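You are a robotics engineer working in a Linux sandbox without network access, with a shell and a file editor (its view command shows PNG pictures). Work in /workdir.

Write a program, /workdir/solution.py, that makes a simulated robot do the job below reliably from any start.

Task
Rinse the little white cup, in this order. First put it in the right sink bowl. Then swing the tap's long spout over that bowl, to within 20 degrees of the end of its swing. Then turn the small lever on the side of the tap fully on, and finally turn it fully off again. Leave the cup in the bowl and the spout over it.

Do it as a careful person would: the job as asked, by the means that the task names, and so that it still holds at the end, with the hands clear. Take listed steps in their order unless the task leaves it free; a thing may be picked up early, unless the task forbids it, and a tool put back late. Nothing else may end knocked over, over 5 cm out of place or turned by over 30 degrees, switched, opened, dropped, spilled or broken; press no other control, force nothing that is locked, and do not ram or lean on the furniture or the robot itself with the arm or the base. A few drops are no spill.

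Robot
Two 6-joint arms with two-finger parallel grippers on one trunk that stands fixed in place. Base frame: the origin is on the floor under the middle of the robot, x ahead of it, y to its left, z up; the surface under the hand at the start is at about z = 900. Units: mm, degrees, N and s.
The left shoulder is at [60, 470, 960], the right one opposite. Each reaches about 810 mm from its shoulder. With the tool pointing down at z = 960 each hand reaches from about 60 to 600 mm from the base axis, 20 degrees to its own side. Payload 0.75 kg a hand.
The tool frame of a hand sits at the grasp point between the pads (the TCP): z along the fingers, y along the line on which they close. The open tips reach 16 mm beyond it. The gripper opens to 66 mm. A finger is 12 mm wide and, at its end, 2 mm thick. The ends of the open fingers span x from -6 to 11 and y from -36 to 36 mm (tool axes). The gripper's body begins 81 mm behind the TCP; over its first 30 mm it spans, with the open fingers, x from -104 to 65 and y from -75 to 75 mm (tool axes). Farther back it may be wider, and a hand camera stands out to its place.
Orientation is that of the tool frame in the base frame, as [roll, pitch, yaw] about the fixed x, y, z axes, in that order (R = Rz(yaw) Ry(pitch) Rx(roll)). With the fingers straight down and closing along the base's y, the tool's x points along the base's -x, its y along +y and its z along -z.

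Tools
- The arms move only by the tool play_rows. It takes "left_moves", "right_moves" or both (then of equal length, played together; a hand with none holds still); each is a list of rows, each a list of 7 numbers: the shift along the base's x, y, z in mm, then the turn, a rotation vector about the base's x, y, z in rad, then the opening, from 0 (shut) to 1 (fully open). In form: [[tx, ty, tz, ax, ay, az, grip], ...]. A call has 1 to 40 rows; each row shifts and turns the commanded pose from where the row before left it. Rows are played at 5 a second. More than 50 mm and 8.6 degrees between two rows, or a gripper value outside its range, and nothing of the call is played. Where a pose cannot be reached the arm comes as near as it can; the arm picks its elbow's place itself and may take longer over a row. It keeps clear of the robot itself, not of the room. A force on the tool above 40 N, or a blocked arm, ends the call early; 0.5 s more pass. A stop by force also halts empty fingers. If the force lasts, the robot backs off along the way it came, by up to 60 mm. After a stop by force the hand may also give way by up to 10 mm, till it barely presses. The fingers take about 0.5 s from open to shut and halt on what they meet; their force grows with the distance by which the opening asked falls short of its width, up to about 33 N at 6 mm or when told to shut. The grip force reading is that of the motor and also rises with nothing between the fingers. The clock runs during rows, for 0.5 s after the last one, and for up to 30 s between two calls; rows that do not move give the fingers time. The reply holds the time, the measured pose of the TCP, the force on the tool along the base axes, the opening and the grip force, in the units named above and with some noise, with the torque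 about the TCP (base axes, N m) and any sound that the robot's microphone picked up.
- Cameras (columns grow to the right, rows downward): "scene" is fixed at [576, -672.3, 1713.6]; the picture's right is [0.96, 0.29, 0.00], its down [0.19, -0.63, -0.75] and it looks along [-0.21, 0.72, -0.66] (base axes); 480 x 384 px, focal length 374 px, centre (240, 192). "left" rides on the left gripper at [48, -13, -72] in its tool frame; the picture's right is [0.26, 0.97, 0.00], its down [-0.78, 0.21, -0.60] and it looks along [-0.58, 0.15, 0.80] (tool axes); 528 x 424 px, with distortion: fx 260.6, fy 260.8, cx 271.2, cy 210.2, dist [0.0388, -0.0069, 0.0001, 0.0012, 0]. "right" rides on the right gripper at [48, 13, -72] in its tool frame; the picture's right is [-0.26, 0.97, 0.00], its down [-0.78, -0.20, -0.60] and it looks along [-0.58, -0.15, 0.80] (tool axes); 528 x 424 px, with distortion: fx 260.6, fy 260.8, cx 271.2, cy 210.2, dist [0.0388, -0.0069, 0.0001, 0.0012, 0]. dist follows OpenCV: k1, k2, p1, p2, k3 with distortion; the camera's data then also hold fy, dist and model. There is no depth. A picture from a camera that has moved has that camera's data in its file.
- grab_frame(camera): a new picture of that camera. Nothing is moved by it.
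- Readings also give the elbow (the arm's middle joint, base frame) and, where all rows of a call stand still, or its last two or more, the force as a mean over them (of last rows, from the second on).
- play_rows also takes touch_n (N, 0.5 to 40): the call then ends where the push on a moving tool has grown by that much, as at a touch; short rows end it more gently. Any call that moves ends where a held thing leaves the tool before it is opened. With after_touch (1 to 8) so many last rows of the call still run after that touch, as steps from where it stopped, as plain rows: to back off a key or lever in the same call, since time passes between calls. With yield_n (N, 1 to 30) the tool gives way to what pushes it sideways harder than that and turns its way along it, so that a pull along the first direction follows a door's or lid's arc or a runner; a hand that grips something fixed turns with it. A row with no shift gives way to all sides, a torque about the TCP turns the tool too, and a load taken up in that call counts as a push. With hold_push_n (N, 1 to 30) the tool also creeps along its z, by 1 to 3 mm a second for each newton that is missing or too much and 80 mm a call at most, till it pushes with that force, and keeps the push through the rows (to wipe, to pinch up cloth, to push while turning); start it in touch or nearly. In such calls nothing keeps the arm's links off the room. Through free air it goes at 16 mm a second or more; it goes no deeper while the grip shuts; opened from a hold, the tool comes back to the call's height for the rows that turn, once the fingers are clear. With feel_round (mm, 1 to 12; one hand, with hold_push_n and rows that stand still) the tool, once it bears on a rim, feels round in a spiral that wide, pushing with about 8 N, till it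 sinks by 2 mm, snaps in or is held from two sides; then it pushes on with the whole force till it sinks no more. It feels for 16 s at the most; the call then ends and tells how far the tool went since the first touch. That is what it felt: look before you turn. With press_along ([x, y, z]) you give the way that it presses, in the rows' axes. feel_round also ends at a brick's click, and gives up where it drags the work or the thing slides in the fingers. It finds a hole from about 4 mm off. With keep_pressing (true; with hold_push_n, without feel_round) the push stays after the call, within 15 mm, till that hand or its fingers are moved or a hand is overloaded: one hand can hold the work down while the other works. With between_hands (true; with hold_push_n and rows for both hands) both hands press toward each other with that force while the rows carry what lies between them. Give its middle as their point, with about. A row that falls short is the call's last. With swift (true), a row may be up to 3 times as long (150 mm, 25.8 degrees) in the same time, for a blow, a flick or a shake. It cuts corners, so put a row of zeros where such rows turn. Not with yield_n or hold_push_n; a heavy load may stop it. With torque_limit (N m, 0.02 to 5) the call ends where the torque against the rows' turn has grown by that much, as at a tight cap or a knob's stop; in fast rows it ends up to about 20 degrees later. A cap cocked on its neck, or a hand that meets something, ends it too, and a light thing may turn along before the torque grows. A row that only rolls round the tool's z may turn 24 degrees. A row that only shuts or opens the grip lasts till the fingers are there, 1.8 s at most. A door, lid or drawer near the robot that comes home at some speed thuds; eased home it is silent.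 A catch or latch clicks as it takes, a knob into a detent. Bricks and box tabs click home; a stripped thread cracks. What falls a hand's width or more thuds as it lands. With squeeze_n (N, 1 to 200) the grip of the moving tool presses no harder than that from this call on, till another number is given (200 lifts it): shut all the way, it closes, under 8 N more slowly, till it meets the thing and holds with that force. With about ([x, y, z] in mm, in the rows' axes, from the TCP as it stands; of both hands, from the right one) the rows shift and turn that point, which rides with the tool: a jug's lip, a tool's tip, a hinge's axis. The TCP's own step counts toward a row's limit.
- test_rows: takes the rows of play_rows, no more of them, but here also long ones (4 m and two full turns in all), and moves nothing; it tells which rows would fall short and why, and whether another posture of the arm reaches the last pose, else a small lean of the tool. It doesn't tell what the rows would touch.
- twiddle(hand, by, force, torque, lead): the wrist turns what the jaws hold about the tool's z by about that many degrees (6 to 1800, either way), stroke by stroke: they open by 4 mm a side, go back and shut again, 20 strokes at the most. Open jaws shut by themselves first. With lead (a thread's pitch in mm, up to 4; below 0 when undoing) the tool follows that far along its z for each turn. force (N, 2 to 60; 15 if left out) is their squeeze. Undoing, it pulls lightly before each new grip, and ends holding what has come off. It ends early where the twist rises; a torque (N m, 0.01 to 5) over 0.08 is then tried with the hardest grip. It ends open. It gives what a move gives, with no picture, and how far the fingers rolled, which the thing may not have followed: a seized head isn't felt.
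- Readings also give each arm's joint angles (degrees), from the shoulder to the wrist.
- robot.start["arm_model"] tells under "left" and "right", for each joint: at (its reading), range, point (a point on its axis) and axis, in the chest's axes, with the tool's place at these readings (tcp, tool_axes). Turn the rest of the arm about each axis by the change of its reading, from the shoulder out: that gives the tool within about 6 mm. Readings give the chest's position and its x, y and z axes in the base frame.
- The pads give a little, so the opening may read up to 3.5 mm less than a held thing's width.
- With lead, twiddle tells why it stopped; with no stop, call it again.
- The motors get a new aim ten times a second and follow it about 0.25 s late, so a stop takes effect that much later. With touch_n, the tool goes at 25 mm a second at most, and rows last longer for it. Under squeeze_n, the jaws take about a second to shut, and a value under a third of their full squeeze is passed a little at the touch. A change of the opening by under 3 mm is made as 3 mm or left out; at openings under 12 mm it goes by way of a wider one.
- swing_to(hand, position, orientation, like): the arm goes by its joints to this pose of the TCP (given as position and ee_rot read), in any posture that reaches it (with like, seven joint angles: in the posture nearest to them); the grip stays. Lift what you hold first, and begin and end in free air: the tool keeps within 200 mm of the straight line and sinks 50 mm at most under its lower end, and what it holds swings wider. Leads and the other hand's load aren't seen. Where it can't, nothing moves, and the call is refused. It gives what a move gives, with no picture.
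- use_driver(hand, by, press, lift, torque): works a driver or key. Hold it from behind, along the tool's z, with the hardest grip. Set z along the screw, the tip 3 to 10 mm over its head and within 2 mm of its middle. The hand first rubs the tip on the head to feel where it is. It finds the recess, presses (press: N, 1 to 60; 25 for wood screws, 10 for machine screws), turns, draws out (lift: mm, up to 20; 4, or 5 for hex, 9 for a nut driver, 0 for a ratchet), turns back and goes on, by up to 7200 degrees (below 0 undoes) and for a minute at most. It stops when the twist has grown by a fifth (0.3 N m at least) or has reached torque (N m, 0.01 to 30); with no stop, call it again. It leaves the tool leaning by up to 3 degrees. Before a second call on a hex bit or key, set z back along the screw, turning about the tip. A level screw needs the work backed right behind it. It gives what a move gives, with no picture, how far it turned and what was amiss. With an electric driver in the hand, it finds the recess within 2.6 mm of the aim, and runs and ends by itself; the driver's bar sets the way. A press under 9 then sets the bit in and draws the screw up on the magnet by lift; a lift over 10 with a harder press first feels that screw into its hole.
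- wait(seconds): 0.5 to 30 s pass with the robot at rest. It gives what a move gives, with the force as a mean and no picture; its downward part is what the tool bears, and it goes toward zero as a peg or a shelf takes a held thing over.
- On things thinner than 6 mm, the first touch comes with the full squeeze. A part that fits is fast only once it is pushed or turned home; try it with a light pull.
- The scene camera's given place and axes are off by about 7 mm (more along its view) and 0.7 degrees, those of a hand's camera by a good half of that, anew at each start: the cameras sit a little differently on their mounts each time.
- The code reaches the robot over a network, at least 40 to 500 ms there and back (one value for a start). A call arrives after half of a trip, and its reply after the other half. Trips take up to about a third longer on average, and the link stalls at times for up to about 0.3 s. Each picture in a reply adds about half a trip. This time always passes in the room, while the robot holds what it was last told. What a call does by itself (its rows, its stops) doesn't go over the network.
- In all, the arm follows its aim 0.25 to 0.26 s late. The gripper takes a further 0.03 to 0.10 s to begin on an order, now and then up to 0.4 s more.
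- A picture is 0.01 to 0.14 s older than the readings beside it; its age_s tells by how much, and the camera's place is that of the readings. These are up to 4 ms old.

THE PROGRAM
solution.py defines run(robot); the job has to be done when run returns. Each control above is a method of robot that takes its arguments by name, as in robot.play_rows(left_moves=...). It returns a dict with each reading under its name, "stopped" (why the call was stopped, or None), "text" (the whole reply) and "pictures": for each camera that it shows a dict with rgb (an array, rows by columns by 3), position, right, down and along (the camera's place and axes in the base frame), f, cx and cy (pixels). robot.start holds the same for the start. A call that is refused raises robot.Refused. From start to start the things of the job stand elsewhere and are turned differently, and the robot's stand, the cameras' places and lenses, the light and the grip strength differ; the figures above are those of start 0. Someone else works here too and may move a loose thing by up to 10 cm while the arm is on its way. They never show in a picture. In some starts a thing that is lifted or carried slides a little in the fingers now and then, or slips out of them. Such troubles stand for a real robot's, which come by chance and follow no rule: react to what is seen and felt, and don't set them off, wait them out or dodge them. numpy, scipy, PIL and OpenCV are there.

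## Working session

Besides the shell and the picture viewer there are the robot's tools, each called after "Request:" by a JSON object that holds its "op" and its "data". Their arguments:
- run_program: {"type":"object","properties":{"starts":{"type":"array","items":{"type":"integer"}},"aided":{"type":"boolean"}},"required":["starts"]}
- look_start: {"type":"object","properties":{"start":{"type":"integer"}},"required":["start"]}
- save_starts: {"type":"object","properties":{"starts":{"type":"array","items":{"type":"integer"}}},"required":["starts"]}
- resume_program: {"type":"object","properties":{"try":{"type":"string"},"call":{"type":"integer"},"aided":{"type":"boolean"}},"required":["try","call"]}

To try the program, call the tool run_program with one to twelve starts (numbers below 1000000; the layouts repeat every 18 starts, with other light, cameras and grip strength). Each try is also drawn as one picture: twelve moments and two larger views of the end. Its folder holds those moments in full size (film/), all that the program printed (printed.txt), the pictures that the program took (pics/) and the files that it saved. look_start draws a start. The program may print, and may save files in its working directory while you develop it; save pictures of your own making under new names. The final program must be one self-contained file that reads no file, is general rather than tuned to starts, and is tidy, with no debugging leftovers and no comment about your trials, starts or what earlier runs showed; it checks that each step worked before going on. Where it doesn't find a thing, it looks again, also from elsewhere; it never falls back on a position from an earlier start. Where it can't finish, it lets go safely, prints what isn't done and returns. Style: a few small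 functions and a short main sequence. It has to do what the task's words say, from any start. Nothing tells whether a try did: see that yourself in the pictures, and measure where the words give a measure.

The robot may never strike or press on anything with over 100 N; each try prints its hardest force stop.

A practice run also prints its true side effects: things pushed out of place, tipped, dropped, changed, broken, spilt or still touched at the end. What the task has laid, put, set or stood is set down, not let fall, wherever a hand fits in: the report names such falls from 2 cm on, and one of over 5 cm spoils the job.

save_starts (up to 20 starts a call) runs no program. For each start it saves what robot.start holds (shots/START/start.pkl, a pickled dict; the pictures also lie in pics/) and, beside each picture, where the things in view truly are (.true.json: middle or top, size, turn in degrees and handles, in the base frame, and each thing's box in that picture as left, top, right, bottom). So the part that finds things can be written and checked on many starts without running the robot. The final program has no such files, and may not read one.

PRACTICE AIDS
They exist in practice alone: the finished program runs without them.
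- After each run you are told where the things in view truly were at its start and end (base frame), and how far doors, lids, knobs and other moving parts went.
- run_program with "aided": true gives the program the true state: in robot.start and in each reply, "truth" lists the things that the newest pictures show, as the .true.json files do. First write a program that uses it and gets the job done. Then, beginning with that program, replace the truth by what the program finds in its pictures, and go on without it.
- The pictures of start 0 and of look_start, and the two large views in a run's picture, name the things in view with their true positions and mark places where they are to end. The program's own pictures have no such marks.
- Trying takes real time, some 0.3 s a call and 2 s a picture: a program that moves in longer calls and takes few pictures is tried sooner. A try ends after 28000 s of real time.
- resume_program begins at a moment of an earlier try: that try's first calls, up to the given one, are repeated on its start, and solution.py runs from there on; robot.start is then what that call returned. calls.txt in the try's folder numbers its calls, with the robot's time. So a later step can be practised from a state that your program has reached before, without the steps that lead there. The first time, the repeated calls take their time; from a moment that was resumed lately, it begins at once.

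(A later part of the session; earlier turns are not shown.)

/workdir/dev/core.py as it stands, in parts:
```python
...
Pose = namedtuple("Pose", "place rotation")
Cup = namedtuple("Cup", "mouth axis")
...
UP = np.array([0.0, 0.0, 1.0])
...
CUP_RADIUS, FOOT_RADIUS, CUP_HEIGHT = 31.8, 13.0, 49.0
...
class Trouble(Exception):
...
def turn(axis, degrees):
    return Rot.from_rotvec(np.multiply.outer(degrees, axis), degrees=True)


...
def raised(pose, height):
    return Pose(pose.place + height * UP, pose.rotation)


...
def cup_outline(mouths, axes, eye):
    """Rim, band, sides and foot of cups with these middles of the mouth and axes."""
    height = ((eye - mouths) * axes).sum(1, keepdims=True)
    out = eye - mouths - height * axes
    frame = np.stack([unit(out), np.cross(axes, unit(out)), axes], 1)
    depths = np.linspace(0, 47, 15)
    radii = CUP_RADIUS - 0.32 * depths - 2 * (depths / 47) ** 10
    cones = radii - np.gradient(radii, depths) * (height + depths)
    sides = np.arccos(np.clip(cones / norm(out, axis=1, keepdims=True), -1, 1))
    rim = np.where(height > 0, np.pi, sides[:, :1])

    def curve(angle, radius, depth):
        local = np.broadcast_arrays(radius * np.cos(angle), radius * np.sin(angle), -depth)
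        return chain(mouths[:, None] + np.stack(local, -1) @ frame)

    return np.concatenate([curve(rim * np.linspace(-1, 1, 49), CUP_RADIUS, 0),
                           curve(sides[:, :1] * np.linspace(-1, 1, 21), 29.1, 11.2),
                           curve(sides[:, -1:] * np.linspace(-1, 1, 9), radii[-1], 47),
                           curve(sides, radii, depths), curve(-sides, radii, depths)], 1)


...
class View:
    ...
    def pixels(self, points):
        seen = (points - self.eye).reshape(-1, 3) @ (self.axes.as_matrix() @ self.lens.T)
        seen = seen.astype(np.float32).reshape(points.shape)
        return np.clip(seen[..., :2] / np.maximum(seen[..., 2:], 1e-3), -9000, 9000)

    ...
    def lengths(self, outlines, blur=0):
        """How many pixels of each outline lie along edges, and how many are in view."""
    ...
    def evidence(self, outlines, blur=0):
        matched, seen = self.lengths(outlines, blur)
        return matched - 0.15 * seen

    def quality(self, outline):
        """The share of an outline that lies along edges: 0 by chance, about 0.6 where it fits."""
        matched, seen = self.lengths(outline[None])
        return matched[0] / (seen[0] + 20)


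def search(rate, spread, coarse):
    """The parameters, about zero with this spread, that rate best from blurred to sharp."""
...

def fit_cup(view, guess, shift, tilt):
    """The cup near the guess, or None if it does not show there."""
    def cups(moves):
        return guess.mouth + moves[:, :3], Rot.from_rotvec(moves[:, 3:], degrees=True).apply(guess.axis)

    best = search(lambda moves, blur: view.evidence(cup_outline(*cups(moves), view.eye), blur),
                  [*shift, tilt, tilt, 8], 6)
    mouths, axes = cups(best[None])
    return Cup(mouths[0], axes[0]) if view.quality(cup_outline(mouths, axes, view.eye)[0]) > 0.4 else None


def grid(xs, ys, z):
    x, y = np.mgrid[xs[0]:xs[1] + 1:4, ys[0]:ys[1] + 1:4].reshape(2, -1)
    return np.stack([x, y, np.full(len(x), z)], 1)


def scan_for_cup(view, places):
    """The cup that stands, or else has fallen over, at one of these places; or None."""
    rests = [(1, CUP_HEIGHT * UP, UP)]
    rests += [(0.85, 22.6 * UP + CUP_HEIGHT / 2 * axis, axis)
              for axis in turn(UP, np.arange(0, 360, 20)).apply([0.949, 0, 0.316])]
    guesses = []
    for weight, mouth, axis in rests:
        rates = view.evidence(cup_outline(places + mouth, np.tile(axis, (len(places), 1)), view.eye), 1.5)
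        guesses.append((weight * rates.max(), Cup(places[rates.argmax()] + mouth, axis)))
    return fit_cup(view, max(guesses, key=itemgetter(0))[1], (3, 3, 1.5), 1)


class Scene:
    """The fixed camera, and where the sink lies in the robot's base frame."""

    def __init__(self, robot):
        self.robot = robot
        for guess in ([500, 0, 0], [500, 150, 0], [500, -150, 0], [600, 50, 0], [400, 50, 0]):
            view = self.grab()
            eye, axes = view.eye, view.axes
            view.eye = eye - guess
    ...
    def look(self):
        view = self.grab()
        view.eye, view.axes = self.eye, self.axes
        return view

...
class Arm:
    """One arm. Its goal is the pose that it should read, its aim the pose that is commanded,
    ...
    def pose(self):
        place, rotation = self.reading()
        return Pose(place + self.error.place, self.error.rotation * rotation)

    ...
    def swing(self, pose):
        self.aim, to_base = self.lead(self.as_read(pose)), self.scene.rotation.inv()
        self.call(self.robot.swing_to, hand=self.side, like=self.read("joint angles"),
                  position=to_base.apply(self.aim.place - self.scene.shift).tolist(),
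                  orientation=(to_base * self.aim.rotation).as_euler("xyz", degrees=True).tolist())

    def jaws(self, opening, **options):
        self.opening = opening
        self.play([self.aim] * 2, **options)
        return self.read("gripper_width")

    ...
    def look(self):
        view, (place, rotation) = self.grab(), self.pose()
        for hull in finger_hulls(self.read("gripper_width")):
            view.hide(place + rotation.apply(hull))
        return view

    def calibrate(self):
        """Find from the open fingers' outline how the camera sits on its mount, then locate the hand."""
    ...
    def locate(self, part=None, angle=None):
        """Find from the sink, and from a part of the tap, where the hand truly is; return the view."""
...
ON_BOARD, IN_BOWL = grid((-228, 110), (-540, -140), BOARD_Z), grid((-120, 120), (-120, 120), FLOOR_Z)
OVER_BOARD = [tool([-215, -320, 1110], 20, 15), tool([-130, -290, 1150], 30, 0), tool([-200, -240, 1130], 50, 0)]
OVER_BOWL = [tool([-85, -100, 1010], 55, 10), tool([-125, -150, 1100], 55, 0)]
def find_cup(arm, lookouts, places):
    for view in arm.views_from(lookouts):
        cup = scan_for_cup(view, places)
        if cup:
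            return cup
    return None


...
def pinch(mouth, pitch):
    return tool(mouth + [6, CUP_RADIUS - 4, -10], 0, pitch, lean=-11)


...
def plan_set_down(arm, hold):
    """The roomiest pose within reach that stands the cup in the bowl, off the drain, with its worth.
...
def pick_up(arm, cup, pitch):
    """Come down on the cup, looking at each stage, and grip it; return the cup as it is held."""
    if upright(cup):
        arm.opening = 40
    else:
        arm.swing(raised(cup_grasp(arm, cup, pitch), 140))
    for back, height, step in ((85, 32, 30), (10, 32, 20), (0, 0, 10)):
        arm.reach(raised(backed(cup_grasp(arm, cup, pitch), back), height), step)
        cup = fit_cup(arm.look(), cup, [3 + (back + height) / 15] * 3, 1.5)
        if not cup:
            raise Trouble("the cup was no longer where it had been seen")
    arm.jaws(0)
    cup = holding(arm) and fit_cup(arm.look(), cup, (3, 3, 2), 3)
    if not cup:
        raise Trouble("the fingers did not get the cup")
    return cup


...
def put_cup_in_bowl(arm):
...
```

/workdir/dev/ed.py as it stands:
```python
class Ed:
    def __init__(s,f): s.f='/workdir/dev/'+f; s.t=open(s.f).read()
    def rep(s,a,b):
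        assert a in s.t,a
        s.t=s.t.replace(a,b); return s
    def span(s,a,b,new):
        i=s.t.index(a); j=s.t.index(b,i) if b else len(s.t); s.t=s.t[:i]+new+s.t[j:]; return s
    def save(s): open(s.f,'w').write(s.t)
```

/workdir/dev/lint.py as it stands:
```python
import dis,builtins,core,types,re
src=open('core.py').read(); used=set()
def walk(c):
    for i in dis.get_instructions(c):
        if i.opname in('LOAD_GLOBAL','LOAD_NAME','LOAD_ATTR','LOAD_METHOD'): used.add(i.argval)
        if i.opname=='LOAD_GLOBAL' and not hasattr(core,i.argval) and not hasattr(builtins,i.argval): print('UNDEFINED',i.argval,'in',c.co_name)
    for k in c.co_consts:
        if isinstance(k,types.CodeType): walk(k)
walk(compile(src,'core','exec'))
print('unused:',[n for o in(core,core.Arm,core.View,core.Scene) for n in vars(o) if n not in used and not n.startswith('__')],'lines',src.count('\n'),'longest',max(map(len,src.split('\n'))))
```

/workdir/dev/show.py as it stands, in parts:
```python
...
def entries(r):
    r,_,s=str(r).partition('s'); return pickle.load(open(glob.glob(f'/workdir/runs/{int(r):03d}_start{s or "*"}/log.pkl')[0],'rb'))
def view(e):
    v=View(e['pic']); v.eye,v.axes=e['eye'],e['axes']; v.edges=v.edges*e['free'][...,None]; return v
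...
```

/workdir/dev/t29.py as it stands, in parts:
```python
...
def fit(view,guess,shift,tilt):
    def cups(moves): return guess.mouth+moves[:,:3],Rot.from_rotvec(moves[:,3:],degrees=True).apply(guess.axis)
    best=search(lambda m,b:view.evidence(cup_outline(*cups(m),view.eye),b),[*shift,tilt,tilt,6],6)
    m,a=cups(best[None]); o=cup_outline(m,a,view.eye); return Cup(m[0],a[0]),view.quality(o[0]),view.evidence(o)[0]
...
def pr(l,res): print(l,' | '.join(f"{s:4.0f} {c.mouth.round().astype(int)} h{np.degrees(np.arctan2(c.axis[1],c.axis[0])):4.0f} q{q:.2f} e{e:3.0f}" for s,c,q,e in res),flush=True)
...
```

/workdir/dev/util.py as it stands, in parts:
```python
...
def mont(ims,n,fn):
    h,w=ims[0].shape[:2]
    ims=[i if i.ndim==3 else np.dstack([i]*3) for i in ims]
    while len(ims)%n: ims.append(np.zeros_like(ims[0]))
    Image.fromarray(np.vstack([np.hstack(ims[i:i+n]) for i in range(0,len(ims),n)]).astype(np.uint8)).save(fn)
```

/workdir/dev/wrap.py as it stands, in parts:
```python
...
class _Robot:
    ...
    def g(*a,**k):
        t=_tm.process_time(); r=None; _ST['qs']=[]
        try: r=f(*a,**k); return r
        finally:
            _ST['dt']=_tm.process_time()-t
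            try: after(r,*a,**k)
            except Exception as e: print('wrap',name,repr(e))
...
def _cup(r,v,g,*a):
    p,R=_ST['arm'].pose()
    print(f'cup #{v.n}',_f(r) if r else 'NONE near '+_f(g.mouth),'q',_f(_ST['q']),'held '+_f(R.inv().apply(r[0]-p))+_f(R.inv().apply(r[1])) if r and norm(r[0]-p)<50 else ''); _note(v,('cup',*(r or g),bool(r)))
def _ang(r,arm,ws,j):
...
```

```bash
cd /workdir/dev && for s in 49 44; do W=130 ./p 23 $s | sed -n '/^pitch/,$p' | grep -E 'cup|Look' ; done;  W=100 ./p 23 41 | sed -n '/^pitch/,$p' | grep -E '^cup|T:cup'; python show.py 23s41:$(W=100 ./p 23 41 | sed -n '/^pitch/,$p' | grep -E '^cup' | awk '{print substr($2,2)}' | sed -n '1p;2p;5p;6p;9p;10p' | paste -sd,)
```

```text
cup #20 ([-96 -269 951] [0.03 0.01 1.]) q 0.52 
cup #22 ([-100 -259 958] [0.04 -0.03 1.]) q 0.63 
cup #25 ([-100 -261 956] [0.01 -0.01 1.]) q 0.62 held [22 -24 27][-0.63 -0.2 -0.75]
cup #27 ([-99 -262 954] [0.05 -0.03 1.]) q 0.60 held [0 -29 -5][-0.66 -0.23 -0.72]
 #28 r t58 [-95 -235 946] e[0 -1 -1] s472 F7 w7 g34 J[-51 61 76] T:cup[-95 -263 929]t7
 #29 pic right T:cup[-94 -263 929]t7
cup #29 ([-97 -255 955] [-0.05 0.03 1.]) q 0.64 held [-1 -22 -6][-0.59 -0.18 -0.78]
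 #30 r t61 [-94 -234 974] e[0 0 -7] s482 F10 w7 g33 J[-48 64 71] T:cup[-94 -262 956]t6
cup #31 ([-98 -254 983] [-0.05 0.03 1.]) q 0.68 held [0 -22 -6][-0.58 -0.18 -0.79]
 #32 r t66 [-12 -39 813] e[1 -3 -6] s586 F30 w7 g33 J[-23 36 10] T:cup[9 -58 797]t5
cup #33 ([3 -55 821] [-0.02 -0.02 1.]) q 0.58 held [0 -23 -5][-0.59 -0.21 -0.78]
 #34 r t69 [-12 -40 795] e[0 0 1] s586 F29 w7 g33 J[-24 35 11] T:cup[9 -59 780]t5
 #35 r t70 [-12 -40 792] e[1 -1 -2] s587 F19 w33 g0 J[-24 35 11] T:cup[11 -60 779]t1
 #36 r t72 [-11 -40 824] e[1 0 -7] s588 F9 w33 g0 J[-21 39 8] T:cup[10 -59 778]t0
cup #37 ([5 -57 805] [0.01 0.01 1.]) q 0.50 held [16 -18 17][-0.61 -0.22 -0.76]
cup #20 ([-139 -365 934] [-0.8 -0.53 0.28]) q 0.54 
cup #23 ([-134 -363 941] [-0.85 -0.46 0.26]) q 0.70 
cup #25 ([-132 -363 935] [-0.86 -0.46 0.21]) q 0.66 held [-26 -5 40][-0.9 -0.27 -0.34]
cup #27 ([-131 -364 934] [-0.86 -0.45 0.23]) q 0.53 held [-21 -6 -6][-0.89 -0.28 -0.35]
 #28 r t54 [-112 -353 930] e[-1 0 0] s371 F6 w49 g33 J[5 56 160] T:cup[-117 -353 926]t75
cup #29 ([-129 -367 935] [-0.81 -0.53 0.25]) q 0.61 held [-22 -2 -8][-0.91 -0.18 -0.37]
 #30 r t56 [-113 -354 959] e[-1 -1 -6] s387 F12 w49 g33 J[4 62 160] T:cup[-118 -355 955]t74
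cup #31 ([-130 -369 965] [-0.8 -0.55 0.26]) q 0.71 held [-22 -1 -8][-0.91 -0.16 -0.37]
 #32 r t64 [39 -6 798] e[-1 -2 -5] s574 F28 w44 g32 J[-19 35 33] T:cup[38 -5 807]t30
cup #33 ([51 0 824] [0.45 0.22 0.86]) q 0.70 held [-26 -1 -11][-0.94 -0.04 -0.35]
 #34 r t66 [39 -7 774] e[0 -1 -3] s575 F31 w44 g32 J[-20 33 34] T:cup[38 -6 783]t30
 #35 r t67 [40 -5 780] e[2 0 0] s576 F13 w44 g32 J[-20 34 34] T:cup[39 -4 789]t30
 #36 r t68 [38 -7 774] e[0 -1 -4] s574 F25 w44 g32 J[-21 32 34] T:cup[37 -6 783]t30
 #37 r t70 [38 -7 774] e[0 -1 -4] s573 F10 w66 g0 J[-21 33 34] T:cup[32 -12 782]t17
 #38 r t71 [37 -9 804] e[-1 -2 -9] s573 F31 w66 g0 J[-19 36 32] T:cup[30 -15 779]t1
cup #39 ([33 -15 800] [-0.02 0.02 1.]) q 0.53 held [7 -3 -1][-0.61 0.02 -0.79]
 #40 r t75 [21 -32 1016] e[3 -1 -7] s588 F8 w66 g0 J[-13 62 23] T:cup[30 -15 778]t0
cup #19 ([-45 -227 952] [0. 0. 1.]) q 0.41 
cup #21 NONE near [-45 -227 952] q 0.33 
cup #30 NONE near [-44 -228 952] q 0.38 
cup #32 ([-44 -232 952] [0. -0.01 1.]) q 0.40 
cup #35 NONE near [-44 -232 952] q 0.37 
cup #44 NONE near [-48 -228 952] q 0.40 
cup #46 ([-45 -227 952] [-0. 0. 1.]) q 0.41 
cup #48 NONE near [-45 -227 952] q 0.32 
cup #57 ([-46 -230 952] [0. 0.01 1.]) q 0.41 
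cup #59 NONE near [-46 -230 952] q 0.34 
cup #68 ([-44 -232 952] [0. 0. 1.]) q 0.42 
cup #71 NONE near [-44 -232 952] q 0.34 
cup #80 ([-44 -231 952] [0.01 -0. 1.]) q 0.40 
cup #84 NONE near [-44 -231 952] q 0.35 
```

View /workdir/dev/a.png

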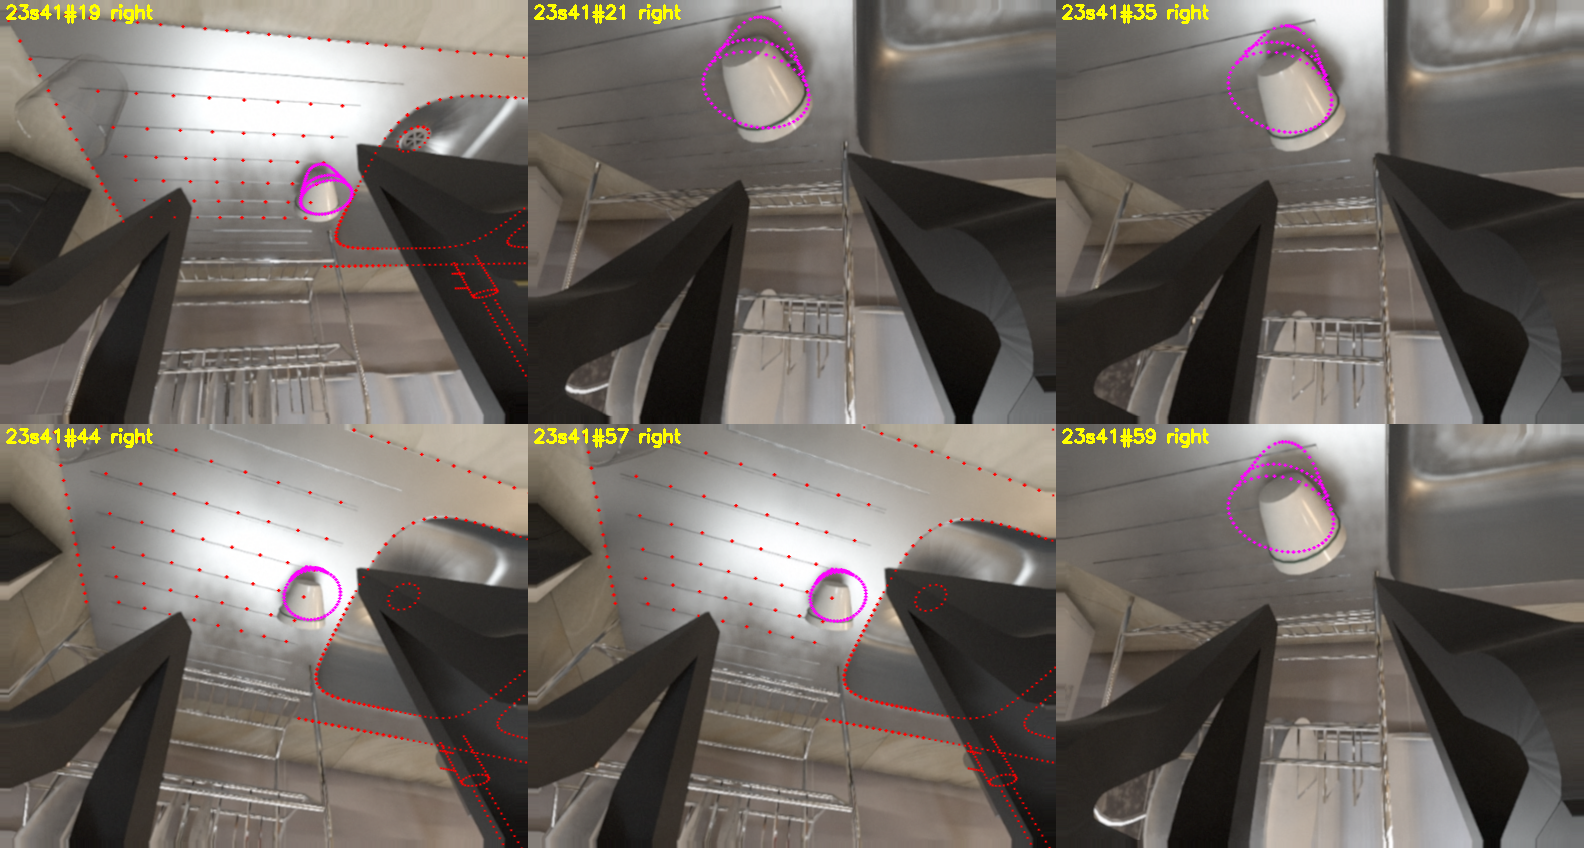

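```bash
cd /workdir/dev && python - <<'EOF'
from ed import Ed
e=Ed('core.py')
e.rep('''    rim = np.where(height > 0, np.pi, sides[:, :1])
''','''    rim, foot = np.where(height > 0, np.pi, sides[:, :1]), np.where(height < -47, np.pi, sides[:, -1:])
''')
e.rep('curve(sides[:, -1:] * np.linspace(-1, 1, 9), radii[-1], 47)','curve(foot * np.linspace(-1, 1, 15), radii[-1], 47)')
e.save()
EOF
cat > t33.py <<'EOF'
from t29 import *
def scan(view,places):
    rests=[(1,CUP_HEIGHT*UP,UP)]+[(1,22.6*UP+CUP_HEIGHT/2*a,a) for a in turn(UP,np.arange(0,360,20)).apply([0.949,0,0.316])]
    out=[]
    for w,m,a in rests:
        r=view.evidence(cup_outline(places+m,np.tile(a,(len(places),1)),view.eye),1.5); out.append((r.max(),Cup(places[r.argmax()]+m,a)))
    return [(s,*fit(view,c,(3,3,1.5),1)) for s,c in [out[0]]+sorted(out[1:],key=lambda x:-x[0])[:2]]
if __name__=='__main__':
  for r,ns in(('23s41',(19,30,32,44,46,68)),('22s49',(21,)),('22s38',(19,)),('19s49',(27,))):
    for e in entries(r):
        if e['n'] in ns: pr(f"{r}#{e['n']}",scan(view(e),ON_BOARD))
  for r in('19s36','19s38','19s41','19s44','17s28','17s33','17s34'):
    e=[e for e in entries(r) if any(f[0]=='cup' for f in e['fits'])][0]; pr(r,scan(view(e),ON_BOARD))
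EOF
python t33.py
```

```text
23s41#19  113 [ -45 -227  952] h  75 q0.41 e 77 |  104 [  -2 -227  933] h   4 q0.50 e 91 |   94 [ -22 -223  933] h 156 q0.42 e 73
23s41#30   96 [ -45 -227  952] h 145 q0.38 e 69 |   96 [  -3 -227  933] h   5 q0.49 e 88 |   92 [ -39 -234  933] h 162 q0.41 e 71
23s41#32   90 [ -44 -232  952] h -27 q0.40 e 62 |   81 [ -42 -224  934] h 139 q0.46 e 61 |   75 [ -65 -140  934] h 163 q0.35 e 57
23s41#44   86 [ -47 -229  952] h  77 q0.40 e 69 |   95 [ -41 -224  933] h 140 q0.40 e 77 |   85 [ -37 -242  933] h-127 q0.38 e 70
23s41#46  109 [ -45 -227  952] h 145 q0.41 e 77 |   98 [  -3 -227  933] h   5 q0.49 e 89 |   93 [  -5 -219  934] h  17 q0.44 e 76
23s41#68   96 [ -44 -232  952] h   1 q0.42 e 66 |   82 [ -41 -225  934] h 140 q0.44 e 61 |   73 [ -65 -140  934] h 165 q0.37 e 63
22s49#21   89 [-117 -272  953] h -73 q0.36 e 72 |  111 [-109 -265  934] h-141 q0.44 e 88 |  108 [-105 -265  932] h-158 q0.48 e 96
22s38#19   71 [-166 -280  951] h  27 q0.29 e 51 |  133 [-163 -283  933] h-142 q0.42 e101 |  119 [-163 -284  933] h-152 q0.41 e 96
19s49#27   84 [ -75 -240  951] h  48 q0.35 e 64 |  130 [ -80 -233  933] h-180 q0.52 e104 |  114 [ -76 -234  934] h 166 q0.55 e117
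19s36  124 [-120 -243  953] h 175 q0.55 e114 |   96 [-118 -235  934] h-177 q0.44 e 80 |   87 [-109 -240  934] h-153 q0.45 e 77
19s38  124 [ -74 -232  953] h-148 q0.46 e 96 |   94 [ -63 -232  933] h-135 q0.46 e 82 |   87 [ -64 -233  933] h-130 q0.44 e 80
19s41  131 [ -86 -237  951] h  -7 q0.50 e103 |  102 [ -81 -239  934] h-135 q0.46 e 88 |   97 [ -79 -236  932] h-158 q0.49 e 87
19s44  157 [ -79 -333  951] h -18 q0.57 e138 |  133 [ -71 -333  934] h-178 q0.53 e107 |  115 [ -73 -330  933] h 163 q0.46 e 93
17s28  140 [ -58 -264  952] h -18 q0.55 e123 |   97 [ -50 -264  933] h-164 q0.48 e 79 |   91 [ -49 -263  933] h-173 q0.45 e 74
17s33  119 [ -16 -312  952] h -38 q0.52 e105 |   73 [-127 -349  934] h   1 q0.31 e 56 |   68 [-126 -349  934] h 145 q0.28 e 51
17s34  157 [ -66 -350  952] h  -3 q0.62 e155 |  117 [ -58 -353  933] h 167 q0.51 e 96 |  115 [ -59 -353  934] h 176 q0.50 e 94
```

```bash
cd /workdir/dev && cat > t34.py <<'EOF'
from t29 import *
ims=[]
for e in entries('23s41'):
    if e['n'] in (19,21,44,68):
        v=view(e); c,q,ev=fit(v,Cup(np.array([-5,-228,933.]),np.array([.949,0,.316])),(5,5,2),2); print(e['truth'],c,q,ev, v.evidence(cup_outline(c.mouth[None],c.axis[None],v.eye),1.5))
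        k=3; p=v.pixels((c.mouth-20*c.axis)[None])[0].astype(int)-65; p=np.maximum(p,0)
        im=cv2.resize(v.rgb.astype('uint8')[p[1]:p[1]+130,p[0]:p[0]+130],None,fx=k,fy=k,interpolation=cv2.INTER_CUBIC)
        for u in v.pixels(cup_outline(c.mouth[None],c.axis[None],v.eye)[0].mean(1)): cv2.circle(im,tuple(((u-p+.5)*k).astype(int).tolist()),1,(255,0,0),-1)
        ims.append(im)
mont(ims,4,'a.png')
EOF
python t34.py
```

```text
{'kahawa cup': 'cup[ -27 -229  926]t76', 'sink swivel spout': 'sp-10.0', 'sink tap lever': 'lv0.0', 'tea glass': 'gl[-150 -462  943]'} Cup(mouth=array([  -3.95, -227.  ,  933.88]), axis=array([0.95, 0.09, 0.3 ])) 0.5012477105208911 92.77933883666992 [111.86]
{'kahawa cup': 'cup[ -27 -229  926]t76', 'sink swivel spout': 'sp-10.0', 'sink tap lever': 'lv0.0', 'tea glass': 'gl[-150 -462  943]'} Cup(mouth=array([  -7.98, -230.2 ,  933.89]), axis=array([0.97, 0.12, 0.23])) 0.6718605910114623 256.09112548828125 [298.82]
{'kahawa cup': 'cup[ -27 -229  926]t76', 'sink swivel spout': 'sp-10.0', 'sink tap lever': 'lv0.0', 'tea glass': 'gl[-150 -462  943]'} Cup(mouth=array([  -1.18, -223.81,  934.12]), axis=array([0.95, 0.08, 0.31])) 0.48858304204609804 87.51953506469727 [99.66]
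{'kahawa cup': 'cup[ -27 -229  926]t76', 'sink swivel spout': 'sp-10.0', 'sink tap lever': 'lv0.0', 'tea glass': 'gl[-150 -462  943]'} Cup(mouth=array([  -1.34, -227.07,  933.86]), axis=array([0.95, 0.06, 0.31])) 0.433574492058218 51.11893844604492 [65.22]
```

View /workdir/dev/a.png

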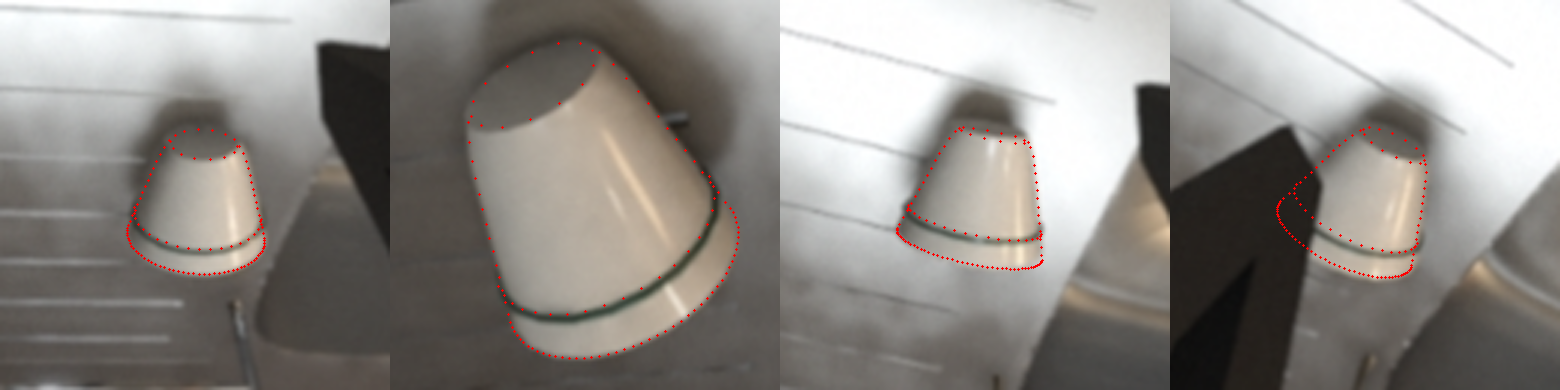

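```bash
cd /workdir/dev && python - <<'EOF'
from ed import Ed
e=Ed('core.py')
e.span('def fit_cup','def grid','''def refine(view, guess, shift, tilt):
    def cups(moves):
        return Cup(guess.mouth + moves[..., :3], Rot.from_rotvec(moves[..., 3:], degrees=True).apply(guess.axis))

    return cups(search(lambda moves, blur: view.evidence(cup_outline(*cups(moves), view.eye), blur),
                       [*shift, tilt, tilt, 8], 6))


def fit_cup(view, guesses, shift, tilt):
    """The cup that shows best near one of the guesses, or None if it does not show well."""
    cups = np.array([refine(view, guess, shift, tilt) for guess in guesses])
    outlines = cup_outline(cups[:, 0], cups[:, 1], view.eye)
    best = view.evidence(outlines).argmax()
    return Cup(*cups[best]) if view.quality(outlines[best]) > 0.4 else None


''')
e.span('def scan_for_cup','class Scene','''def scan_for_cup(view, places):
    """The cup that stands, or lies on its side, at one of these places; or None."""
    guesses = []
    for axis in [UP, *turn(UP, np.arange(0, 360, 15)).apply([0.968, 0, 0.25])]:
        mouths = places + CUP_HEIGHT / 2 * (UP + axis)
        rates = view.evidence(cup_outline(mouths, np.tile(axis, (len(mouths), 1)), view.eye), 1.5)
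        guesses.append((rates.max(), Cup(mouths[rates.argmax()], axis)))
    return fit_cup(view, [cup for _, cup in sorted(guesses, key=itemgetter(0))[-4:]], (3, 3, 1.5), 1)


''')
e.rep('fit_cup(arm.look(), cup,','fit_cup(arm.look(), [cup],').rep('fit_cup(view, guess,','fit_cup(view, [guess],')
e.save()
w=Ed('wrap.py'); w.rep("    p,R=_ST['arm'].pose()\n","    p,R=_ST['arm'].pose(); g=g[-1]\n").save()
EOF
cat > t35.py <<'EOF'
from show import *
import time
np.set_printoptions(suppress=True,precision=2,linewidth=220)
def go(l,v):
    t=time.time(); c=scan_for_cup(v,ON_BOARD); return (l,c and (c.mouth.round().astype(int).tolist(),round(float(c.axis[2]),1),round(float(v.quality(cup_outline(c.mouth[None],c.axis[None],v.eye)[0])),2)),round(time.time()-t))
for r,ns in(('23s41',(19,30,32,44,46,68)),('22s49',(21,)),('22s38',(19,)),('19s49',(27,29,31))):
    for e in entries(r):
        if e['n'] in ns: print(*go(f"{r}#{e['n']}",view(e)))
for d in sorted(glob.glob('/workdir/runs/01[3579]*')):
    r=d.split('/')[-1]; r=f"{int(r[:3])}s{r.split('start')[1]}"
    es=[e for e in entries(r) if any(f[0]=='cup' for f in e['fits'])]
    if es:
        f=[f for f in es[0]['fits'] if f[0]=='cup'][0]; x=go(r,view(es[0])); print(r,x[1] and (int(norm(x[1][0]-f[1])),*x[1][1:]),end='; ')
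EOF
python lint.py; python t35.py
cat > dropped.py <<'EOF'

def _run(robot):
    scene=Scene(robot); arm=Arm(robot,'right',scene)
    arm.swing(OVER_BOARD[0]); arm.calibrate(); cup=pick_up(arm,find_cup(arm,OVER_BOARD,ON_BOARD),30)
    h=int(robot.start['pictures']['scene']['rgb'].astype(int).sum())%100
    arm.go(raised(arm.pose(),35)); low=plan_set_down(arm,pinch(np.zeros(3),30))[1]
    arm.go(Pose(low.place+[0,-h,184],low.rotation)); arm.jaws(30); arm.go(raised(arm.pose(),50)); print('DROP',h)
    put_cup_in_bowl(arm); scene.look()
    for p in OVER_BOWL: arm.swing(p); arm.locate()
EOF
cat core.py wrap.py dropped.py > ../solution.py
```

```text
unused: ['run'] lines 718 longest 119
23s41#19 ([-6, -228, 934], 0.3, 0.5) 6
23s41#30 ([-6, -228, 933], 0.3, 0.48) 6
23s41#32 ([-44, -232, 952], 1.0, 0.4) 6
23s41#44 ([-3, -225, 934], 0.2, 0.49) 6
23s41#46 ([-6, -228, 933], 0.3, 0.5) 6
23s41#68 ([-44, -232, 952], 1.0, 0.42) 6
22s49#21 ([-105, -265, 933], 0.2, 0.48) 6
22s38#19 ([-159, -283, 933], 0.2, 0.43) 5
19s49#27 ([-77, -235, 934], 0.3, 0.54) 6
19s49#29 ([-76, -234, 935], 0.2, 0.59) 6
19s49#31 ([-75, -234, 934], 0.2, 0.56) 6
13s20 (0, 1.0, 0.55); 13s21 (1, 1.0, 0.45); 13s22 (1, 1.0, 0.51); 13s23 (0, 1.0, 0.56); 13s24 (0, 1.0, 0.58); 13s25 (0, 1.0, 0.55); 17s27 (1, 1.0, 0.4); 17s28 (0, 1.0, 0.55); 17s31 (0, 1.0, 0.52); 17s32 (0, 1.0, 0.62); 17s33 (0, 1.0, 0.51); 17s34 (0, 1.0, 0.62); 17s35 (0, 1.0, 0.52); 17s37 (0, 1.0, 0.58); 19s36 (0, 1.0, 0.55); 19s38 (0, 1.0, 0.45); 19s39 (0, 1.0, 0.55); 19s40 (0, 1.0, 0.5); 19s41 (0, 1.0, 0.5); 19s42 (0, 1.0, 0.5); 19s43 (0, 1.0, 0.56); 19s44 (0, 1.0, 0.57); 19s45 (0, 1.0, 0.57); 19s46 (0, 1.0, 0.56); 19s47 (1, 1.0, 0.53); 19s49 (0, 1.0, 0.49); 
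```

Request:
{"op": "run_program", "data": {"starts": [41,44,46], "aided": true}}

```text
start 41: the program ran to its end; ended at 327 s after 121 calls; force stops 0; side effects: kahawa cup was dropped, not set down; kahawa cup was let fall 18 cm into its place; picture: runs/024_start41/film.png
truly, at the start (base frame, mm): kahawa cup middle [451.0, -182.0, 927.0], turned -49.0 degrees; sink right top [540.0, 55.0, 754.0], turned -90.0 degrees; sink swivel spout middle [680.0, 241.0, 1136.0], turned to -10.0 degrees (shut -50.0, open 50.0); sink tap lever middle [745.0, 181.0, 969.0], turned to 0.0 degrees (shut 0.0, open 50.0); microwave door middle [429.0, -595.0, 1021.0], turned to 0.0 degrees (shut 0.0, open 100.0); tea glass middle [390.0, -407.0, 943.0], turned -90.0 degrees; microwave timer middle [281.0, -721.0, 965.0], turned to 0.0 degrees (shut 0.0, open 180.0); microwave middle [507.0, -723.0, 1017.0], turned -134.0 degrees; sandwich maker plug middle [290.0, 783.0, 921.0], turned 142.0 degrees; flask stopper middle [578.0, 815.0, 1142.0], turned -30.0 degrees; white plate middle [738.0, -375.0, 1168.0], turned 0.0 degrees
truly, at the end (base frame, mm): kahawa cup middle [563.0, 117.0, 777.0], turned 155.0 degrees; sink right top [540.0, 55.0, 754.0], turned -90.0 degrees; sink swivel spout middle [680.0, 241.0, 1136.0], turned to -10.0 degrees (shut -50.0, open 50.0); sink tap lever middle [745.0, 181.0, 969.0], turned to 0.0 degrees (shut 0.0, open 50.0); white plate middle [738.0, -239.0, 1168.0], turned 0.0 degrees; dish rack middle [736.0, -290.0, 1054.0], turned -90.0 degrees; white plate middle [738.0, -273.0, 1168.0], turned 0.0 degrees; sandwich maker plug middle [290.0, 783.0, 921.0], turned 142.0 degrees; white plate middle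 [738.0, -307.0, 1168.0], turned 0.0 degrees; white plate middle [738.0, -341.0, 1168.0], turned 0.0 degrees; white plate middle [738.0, -375.0, 1168.0], turned 0.0 degrees; flask stopper middle [578.0, 815.0, 1142.0], turned -30.0 degrees
truly, parts that move: sink swivel spout turns from -50 (shut) to 50 (open) degrees: -10 at the start, -10 to -10 on the way, -10 at the end; sink tap lever turns from 0 (shut) to 50 (open) degrees: 0 at the start, 0 to 0 on the way, 0 at the end; microwave door turns from 0 (shut) to 100 (open) degrees: 0 at the start, 0 to 0 on the way, 0 at the end; microwave timer turns from 0 (shut) to 180 (open) degrees: 0 at the start, 0 to 0 on the way, 0 at the end

start 44: the program ran to its end; ended at 79 s after 39 calls; force stops 0; side effects: kahawa cup was dropped, not set down; kahawa cup was let fall 15 cm into its place; picture: runs/024_start44/film.png
truly, at the start (base frame, mm): kahawa cup middle [410.0, -275.0, 927.0], turned -38.0 degrees; sink right top [490.0, 55.0, 754.0], turned -90.0 degrees; sink swivel spout middle [630.0, 241.0, 1136.0], turned to -10.0 degrees (shut -50.0, open 50.0); sink tap lever middle [695.0, 181.0, 969.0], turned to 0.0 degrees (shut 0.0, open 50.0); microwave door middle [379.0, -595.0, 1021.0], turned to 0.0 degrees (shut 0.0, open 100.0); tea glass middle [340.0, -386.0, 943.0], turned -90.0 degrees; microwave power middle [231.0, -721.0, 1040.0], turned to 100.0 degrees (shut 0.0, open 100.0); microwave timer middle [231.0, -721.0, 965.0], turned to 0.0 degrees (shut 0.0, open 180.0); microwave middle [457.0, -723.0, 1017.0], turned -134.0 degrees; sandwich maker plug middle [240.0, 783.0, 921.0], turned 142.0 degrees; white plate middle [688.0, -375.0, 1168.0], turned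 0.0 degrees; white plate middle [688.0, -341.0, 1168.0], turned 0.0 degrees; flask stopper middle [528.0, 815.0, 1142.0], turned -30.0 degrees; white plate middle [688.0, -307.0, 1168.0], turned 0.0 degrees; white plate middle [688.0, -273.0, 1168.0], turned 0.0 degrees; dish rack middle [686.0, -290.0, 1054.0], turned -90.0 degrees
truly, at the end (base frame, mm): kahawa cup middle [602.0, 1.0, 778.0], turned -131.0 degrees; sink right top [490.0, 55.0, 754.0], turned -90.0 degrees; sink swivel spout middle [630.0, 241.0, 1136.0], turned to -10.0 degrees (shut -50.0, open 50.0); sink tap lever middle [695.0, 181.0, 969.0], turned to 0.0 degrees (shut 0.0, open 50.0); white plate middle [688.0, -239.0, 1168.0], turned 0.0 degrees; white plate middle [688.0, -273.0, 1168.0], turned 0.0 degrees; dish rack middle [686.0, -290.0, 1054.0], turned -90.0 degrees; sandwich maker plug middle [240.0, 783.0, 921.0], turned 142.0 degrees; white plate middle [688.0, -307.0, 1168.0], turned 0.0 degrees; flask stopper middle [528.0, 815.0, 1142.0], turned -30.0 degrees; white plate middle [688.0, -341.0, 1168.0], turned 0.0 degrees; white plate middle [688.0, -375.0, 1168.0], turned 0.0 degrees; vacuum flask middle [543.0, 806.0, 1011.0], turned -30.0 degrees
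truly, parts that move: sink swivel spout turns from -50 (shut) to 50 (open) degrees: -10 at the start, -10 to -10 on the way, -10 at the end; sink tap lever turns from 0 (shut) to 50 (open) degrees: 0 at the start, 0 to 0 on the way, 0 at the end; microwave door turns from 0 (shut) to 100 (open) degrees: 0 at the start, 0 to 0 on the way, 0 at the end; microwave power turns from 0 (shut) to 100 (open) degrees: 100 at the start, 100 to 100 on the way, 100 at the end; microwave timer turns from 0 (shut) to 180 (open) degrees: 0 at the start, 0 to 0 on the way, 0 at the end

start 46: the program ran to its end; ended at 341 s after 121 calls; force stops 0; side effects: kahawa cup was dropped, not set down; kahawa cup was let fall 17 cm into its place; picture: runs/024_start46/film.png
truly, at the start (base frame, mm): kahawa cup middle [431.0, -211.0, 927.0], turned -75.0 degrees; sink right top [490.0, 55.0, 754.0], turned -90.0 degrees; sink swivel spout middle [630.0, 241.0, 1136.0], turned to -10.0 degrees (shut -50.0, open 50.0); sink tap lever middle [695.0, 181.0, 969.0], turned to 0.0 degrees (shut 0.0, open 50.0); microwave door middle [379.0, -595.0, 1021.0], turned to 0.0 degrees (shut 0.0, open 100.0); tea glass middle [340.0, -351.0, 943.0], turned -90.0 degrees; microwave timer middle [231.0, -721.0, 965.0], turned to 0.0 degrees (shut 0.0, open 180.0); microwave middle [457.0, -723.0, 1017.0], turned -134.0 degrees; sandwich maker plug middle [240.0, 783.0, 921.0], turned 142.0 degrees; white plate middle [688.0, -375.0, 1168.0], turned 0.0 degrees; white plate middle [688.0, -341.0, 1168.0], turned 0.0 degrees; flask stopper middle [528.0, 815.0, 1142.0], turned -30.0 degrees; white plate middle [688.0, -307.0, 1168.0], turned 0.0 degrees; white plate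 middle [688.0, -273.0, 1168.0], turned 0.0 degrees; dish rack middle [686.0, -290.0, 1054.0], turned -90.0 degrees; vacuum flask middle [543.0, 806.0, 1011.0], turned -30.0 degrees
truly, at the end (base frame, mm): kahawa cup middle [554.0, 63.0, 778.0], turned -19.0 degrees; sink right top [490.0, 55.0, 754.0], turned -90.0 degrees; sink swivel spout middle [630.0, 241.0, 1136.0], turned to -10.0 degrees (shut -50.0, open 50.0); sink tap lever middle [695.0, 181.0, 969.0], turned to 0.0 degrees (shut 0.0, open 50.0); tea glass middle [340.0, -351.0, 943.0], turned -90.0 degrees; white plate middle [688.0, -239.0, 1168.0], turned 0.0 degrees; white plate middle [688.0, -273.0, 1168.0], turned 0.0 degrees; dish rack middle [686.0, -290.0, 1054.0], turned -90.0 degrees; sandwich maker plug middle [240.0, 783.0, 921.0], turned 142.0 degrees; white plate middle [688.0, -307.0, 1168.0], turned 0.0 degrees; white plate middle [688.0, -341.0, 1168.0], turned 0.0 degrees; flask stopper middle [528.0, 815.0, 1142.0], turned -30.0 degrees; white plate middle [688.0, -375.0, 1168.0], turned 0.0 degrees; vacuum flask middle [543.0, 806.0, 1011.0], turned -30.0 degrees
truly, parts that move: sink swivel spout turns from -50 (shut) to 50 (open) degrees: -10 at the start, -10 to -10 on the way, -10 at the end; sink tap lever turns from 0 (shut) to 50 (open) degrees: 0 at the start, 0 to 0 on the way, 0 at the end; microwave door turns from 0 (shut) to 100 (open) degrees: 0 at the start, 0 to 0 on the way, 0 at the end; microwave timer turns from 0 (shut) to 180 (open) degrees: 0 at the start, 0 to 0 on the way, 0 at the end
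```

```bash
cd /workdir/dev && for s in 41 44 46; do W=130 ./p 24 $s | grep -B2 -A99 DROP | grep -E 'cup|Look|DROP' ; done
```

```text
 #18 r t31 [-14 -54 975] e[1 0 -2] s587 F3 w30 g0 J[-6 62 -13] heard: thud T:cup[23 62 777]t73
DROP 15
cup #27 NONE near [-113 -499 934] q 0.31 
cup #29 NONE near [-32 -528 952] q 0.29 
cup #31 NONE near [-120 -140 952] q 0.35 
cup #33 NONE near [-34 -119 785] q 0.33 
cup #35 NONE near [-52 -64 803] q 0.32 
Looking again: the cup was not found.
cup #44 NONE near [-113 -499 934] q 0.31 
cup #46 NONE near [-120 -140 952] q 0.35 
cup #48 NONE near [-28 -528 952] q 0.27 
cup #50 NONE near [12 -68 803] q 0.34 
cup #52 NONE near [65 -102 785] q 0.34 
Looking again: the cup was not found.
cup #61 NONE near [-28 -528 952] q 0.30 
cup #63 NONE near [-113 -499 934] q 0.31 
cup #65 NONE near [-120 -140 952] q 0.36 
cup #67 NONE near [-34 -119 785] q 0.33 
cup #69 NONE near [65 -102 785] q 0.35 
Looking again: the cup was not found.
cup #78 NONE near [-28 -528 952] q 0.29 
cup #80 NONE near [-120 -140 952] q 0.34 
cup #82 NONE near [-129 -415 934] q 0.33 
cup #84 NONE near [17 -66 785] q 0.34 
cup #86 NONE near [-52 -64 803] q 0.34 
Looking again: the cup was not found.
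 #18 r t30 [8 -84 974] e[0 1 -3] s549 F10 w30 g0 J[-6 53 -8] heard: thud T:cup[114 -54 780]t5
 #19 r t32 [8 -83 1021] e[0 1 -2] s569 F28 w30 g0 J[-6 62 -10] T:cup[112 -54 778]t0
DROP 70
cup #27 NONE near [-163 -460 934] q 0.28 
cup #29 NONE near [84 -140 934] q 0.36 
cup #31 NONE near [-120 -144 952] q 0.33 
cup #33 ([110 -55 802] [0. -0. 1.]) q 0.46 
 #18 r t34 [14 -64 973] e[-3 -1 -4] s554 F7 w30 g0 J[-5 53 -9] heard: thud T:cup[64 8 778]t180
DROP 56
cup #27 NONE near [-125 -355 934] q 0.29 
cup #29 NONE near [-27 -142 934] q 0.38 
cup #31 NONE near [-176 -332 934] q 0.34 
cup #33 NONE near [48 -4 803] q 0.37 
cup #35 NONE near [52 -4 803] q 0.35 
Looking again: the cup was not found.
cup #44 NONE near [-125 -355 934] q 0.29 
cup #46 NONE near [-176 -328 934] q 0.36 
cup #48 NONE near [-36 -528 952] q 0.38 
cup #50 NONE near [48 -4 803] q 0.38 
cup #52 NONE near [48 -4 803] q 0.38 
Looking again: the cup was not found.
cup #61 NONE near [-23 -142 934] q 0.40 
cup #63 NONE near [-129 -352 934] q 0.30 
cup #65 NONE near [-176 -332 934] q 0.37 
cup #67 NONE near [48 -4 803] q 0.36 
cup #69 NONE near [52 -4 803] q 0.35 
Looking again: the cup was not found.
cup #78 NONE near [-23 -142 934] q 0.40 
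cup #80 NONE near [-176 -332 934] q 0.37 
cup #82 NONE near [-129 -352 934] q 0.29 
cup #84 NONE near [48 -4 803] q 0.32 
cup #86 NONE near [67 -100 785] q 0.34 
Looking again: the cup was not found.
```

```bash
cd /workdir/dev && python show.py 24s41:33,35 17s27:$(./p 17 27 | grep -m1 '^cup' | awk '{print substr($2,2)}')
```

```text
(no output)
```

View /workdir/dev/a.png

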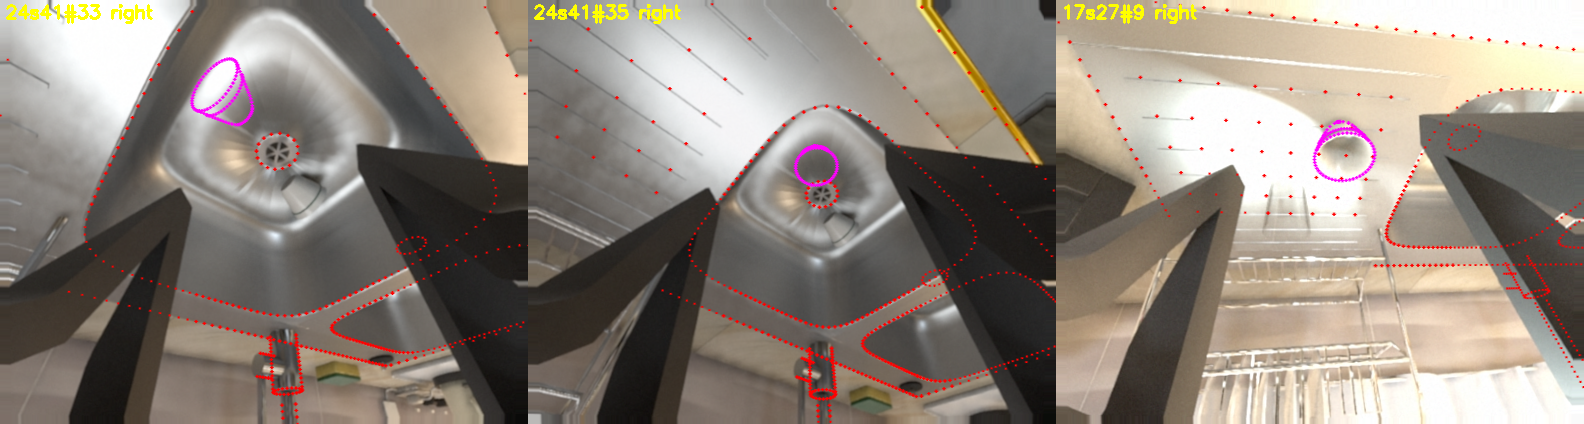

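```bash
cd /workdir/dev && cat > t36.py <<'EOF'
from show import *
import re
np.set_printoptions(suppress=True,precision=2,linewidth=220)
C=[('24s41',33,IN_BOWL,[23,62],0),('24s41',35,IN_BOWL,[23,62],0),('24s44',33,IN_BOWL,[112,-54],1),('23s41',19,ON_BOARD,[-27,-229],0),('23s41',44,ON_BOARD,[-27,-229],0),('22s49',21,ON_BOARD,[-84,-255],0),('17s27',9,ON_BOARD,None,1),('19s38',9,ON_BOARD,None,1),('19s42',9,ON_BOARD,None,1),('13s21',9,ON_BOARD,None,1)]
AX=[UP,*turn(UP,np.arange(0,360,15)).apply([0.968,0,0.25])]
for r,n,P,t,up in C:
    e=[e for e in entries(r) if e['n']==n][0]; v=view(e)
    if t is None: t=[f for f in e['fits'] if f[0]=='cup'][0][1][:2]
    near=norm(P[:,:2]-t,axis=1)<10; out=[]
    O=[cup_outline(P+24.5*(UP+a),np.tile(a,(len(P),1)),v.eye).astype('f4') for a in AX]
    for b in(.7,1,1.5):
        L=np.array([v.lengths(o,b) for o in O]); m,s=L[:,0],L[:,1]
        good=np.zeros(m.shape,bool); good[:1]=near*up; good[1:]=near*(1-up)
        for R in(m-.15*s,m-.3*s,m/(s+100)): out.append(R[good].max()/R[~good].max())
    print(r,n,np.array(out))
EOF
python t36.py
```

```text
24s41 33 [0.92 1.27 1.02 0.85 0.96 0.97 0.74 0.71 0.9 ]
24s41 35 [0.61 0.15 0.78 0.58 0.19 0.75 0.53 0.21 0.69]
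24s44 33 [1.5  2.37 1.31 1.42 1.99 1.28 1.32 1.66 1.26]
23s41 19 [1.02 1.12 1.06 0.97 1.02 1.02 0.9  0.91 0.98]
23s41 44 [0.89 0.84 0.95 0.88 0.83 0.94 0.9  0.8  0.92]
22s49 21 [1.15 1.51 1.14 1.16 1.39 1.13 1.12 1.26 1.11]
17s27 9 [1.56 1.98 1.2  1.58 2.06 1.24 1.56 2.15 1.3 ]
19s38 9 [1.08 1.05 1.   1.11 1.1  1.02 1.16 1.18 1.06]
19s42 9 [1.13 1.15 1.05 1.16 1.19 1.06 1.22 1.26 1.1 ]
13s21 9 [1.1  1.11 1.03 1.05 1.02 1.   1.06 1.05 1.01]
```

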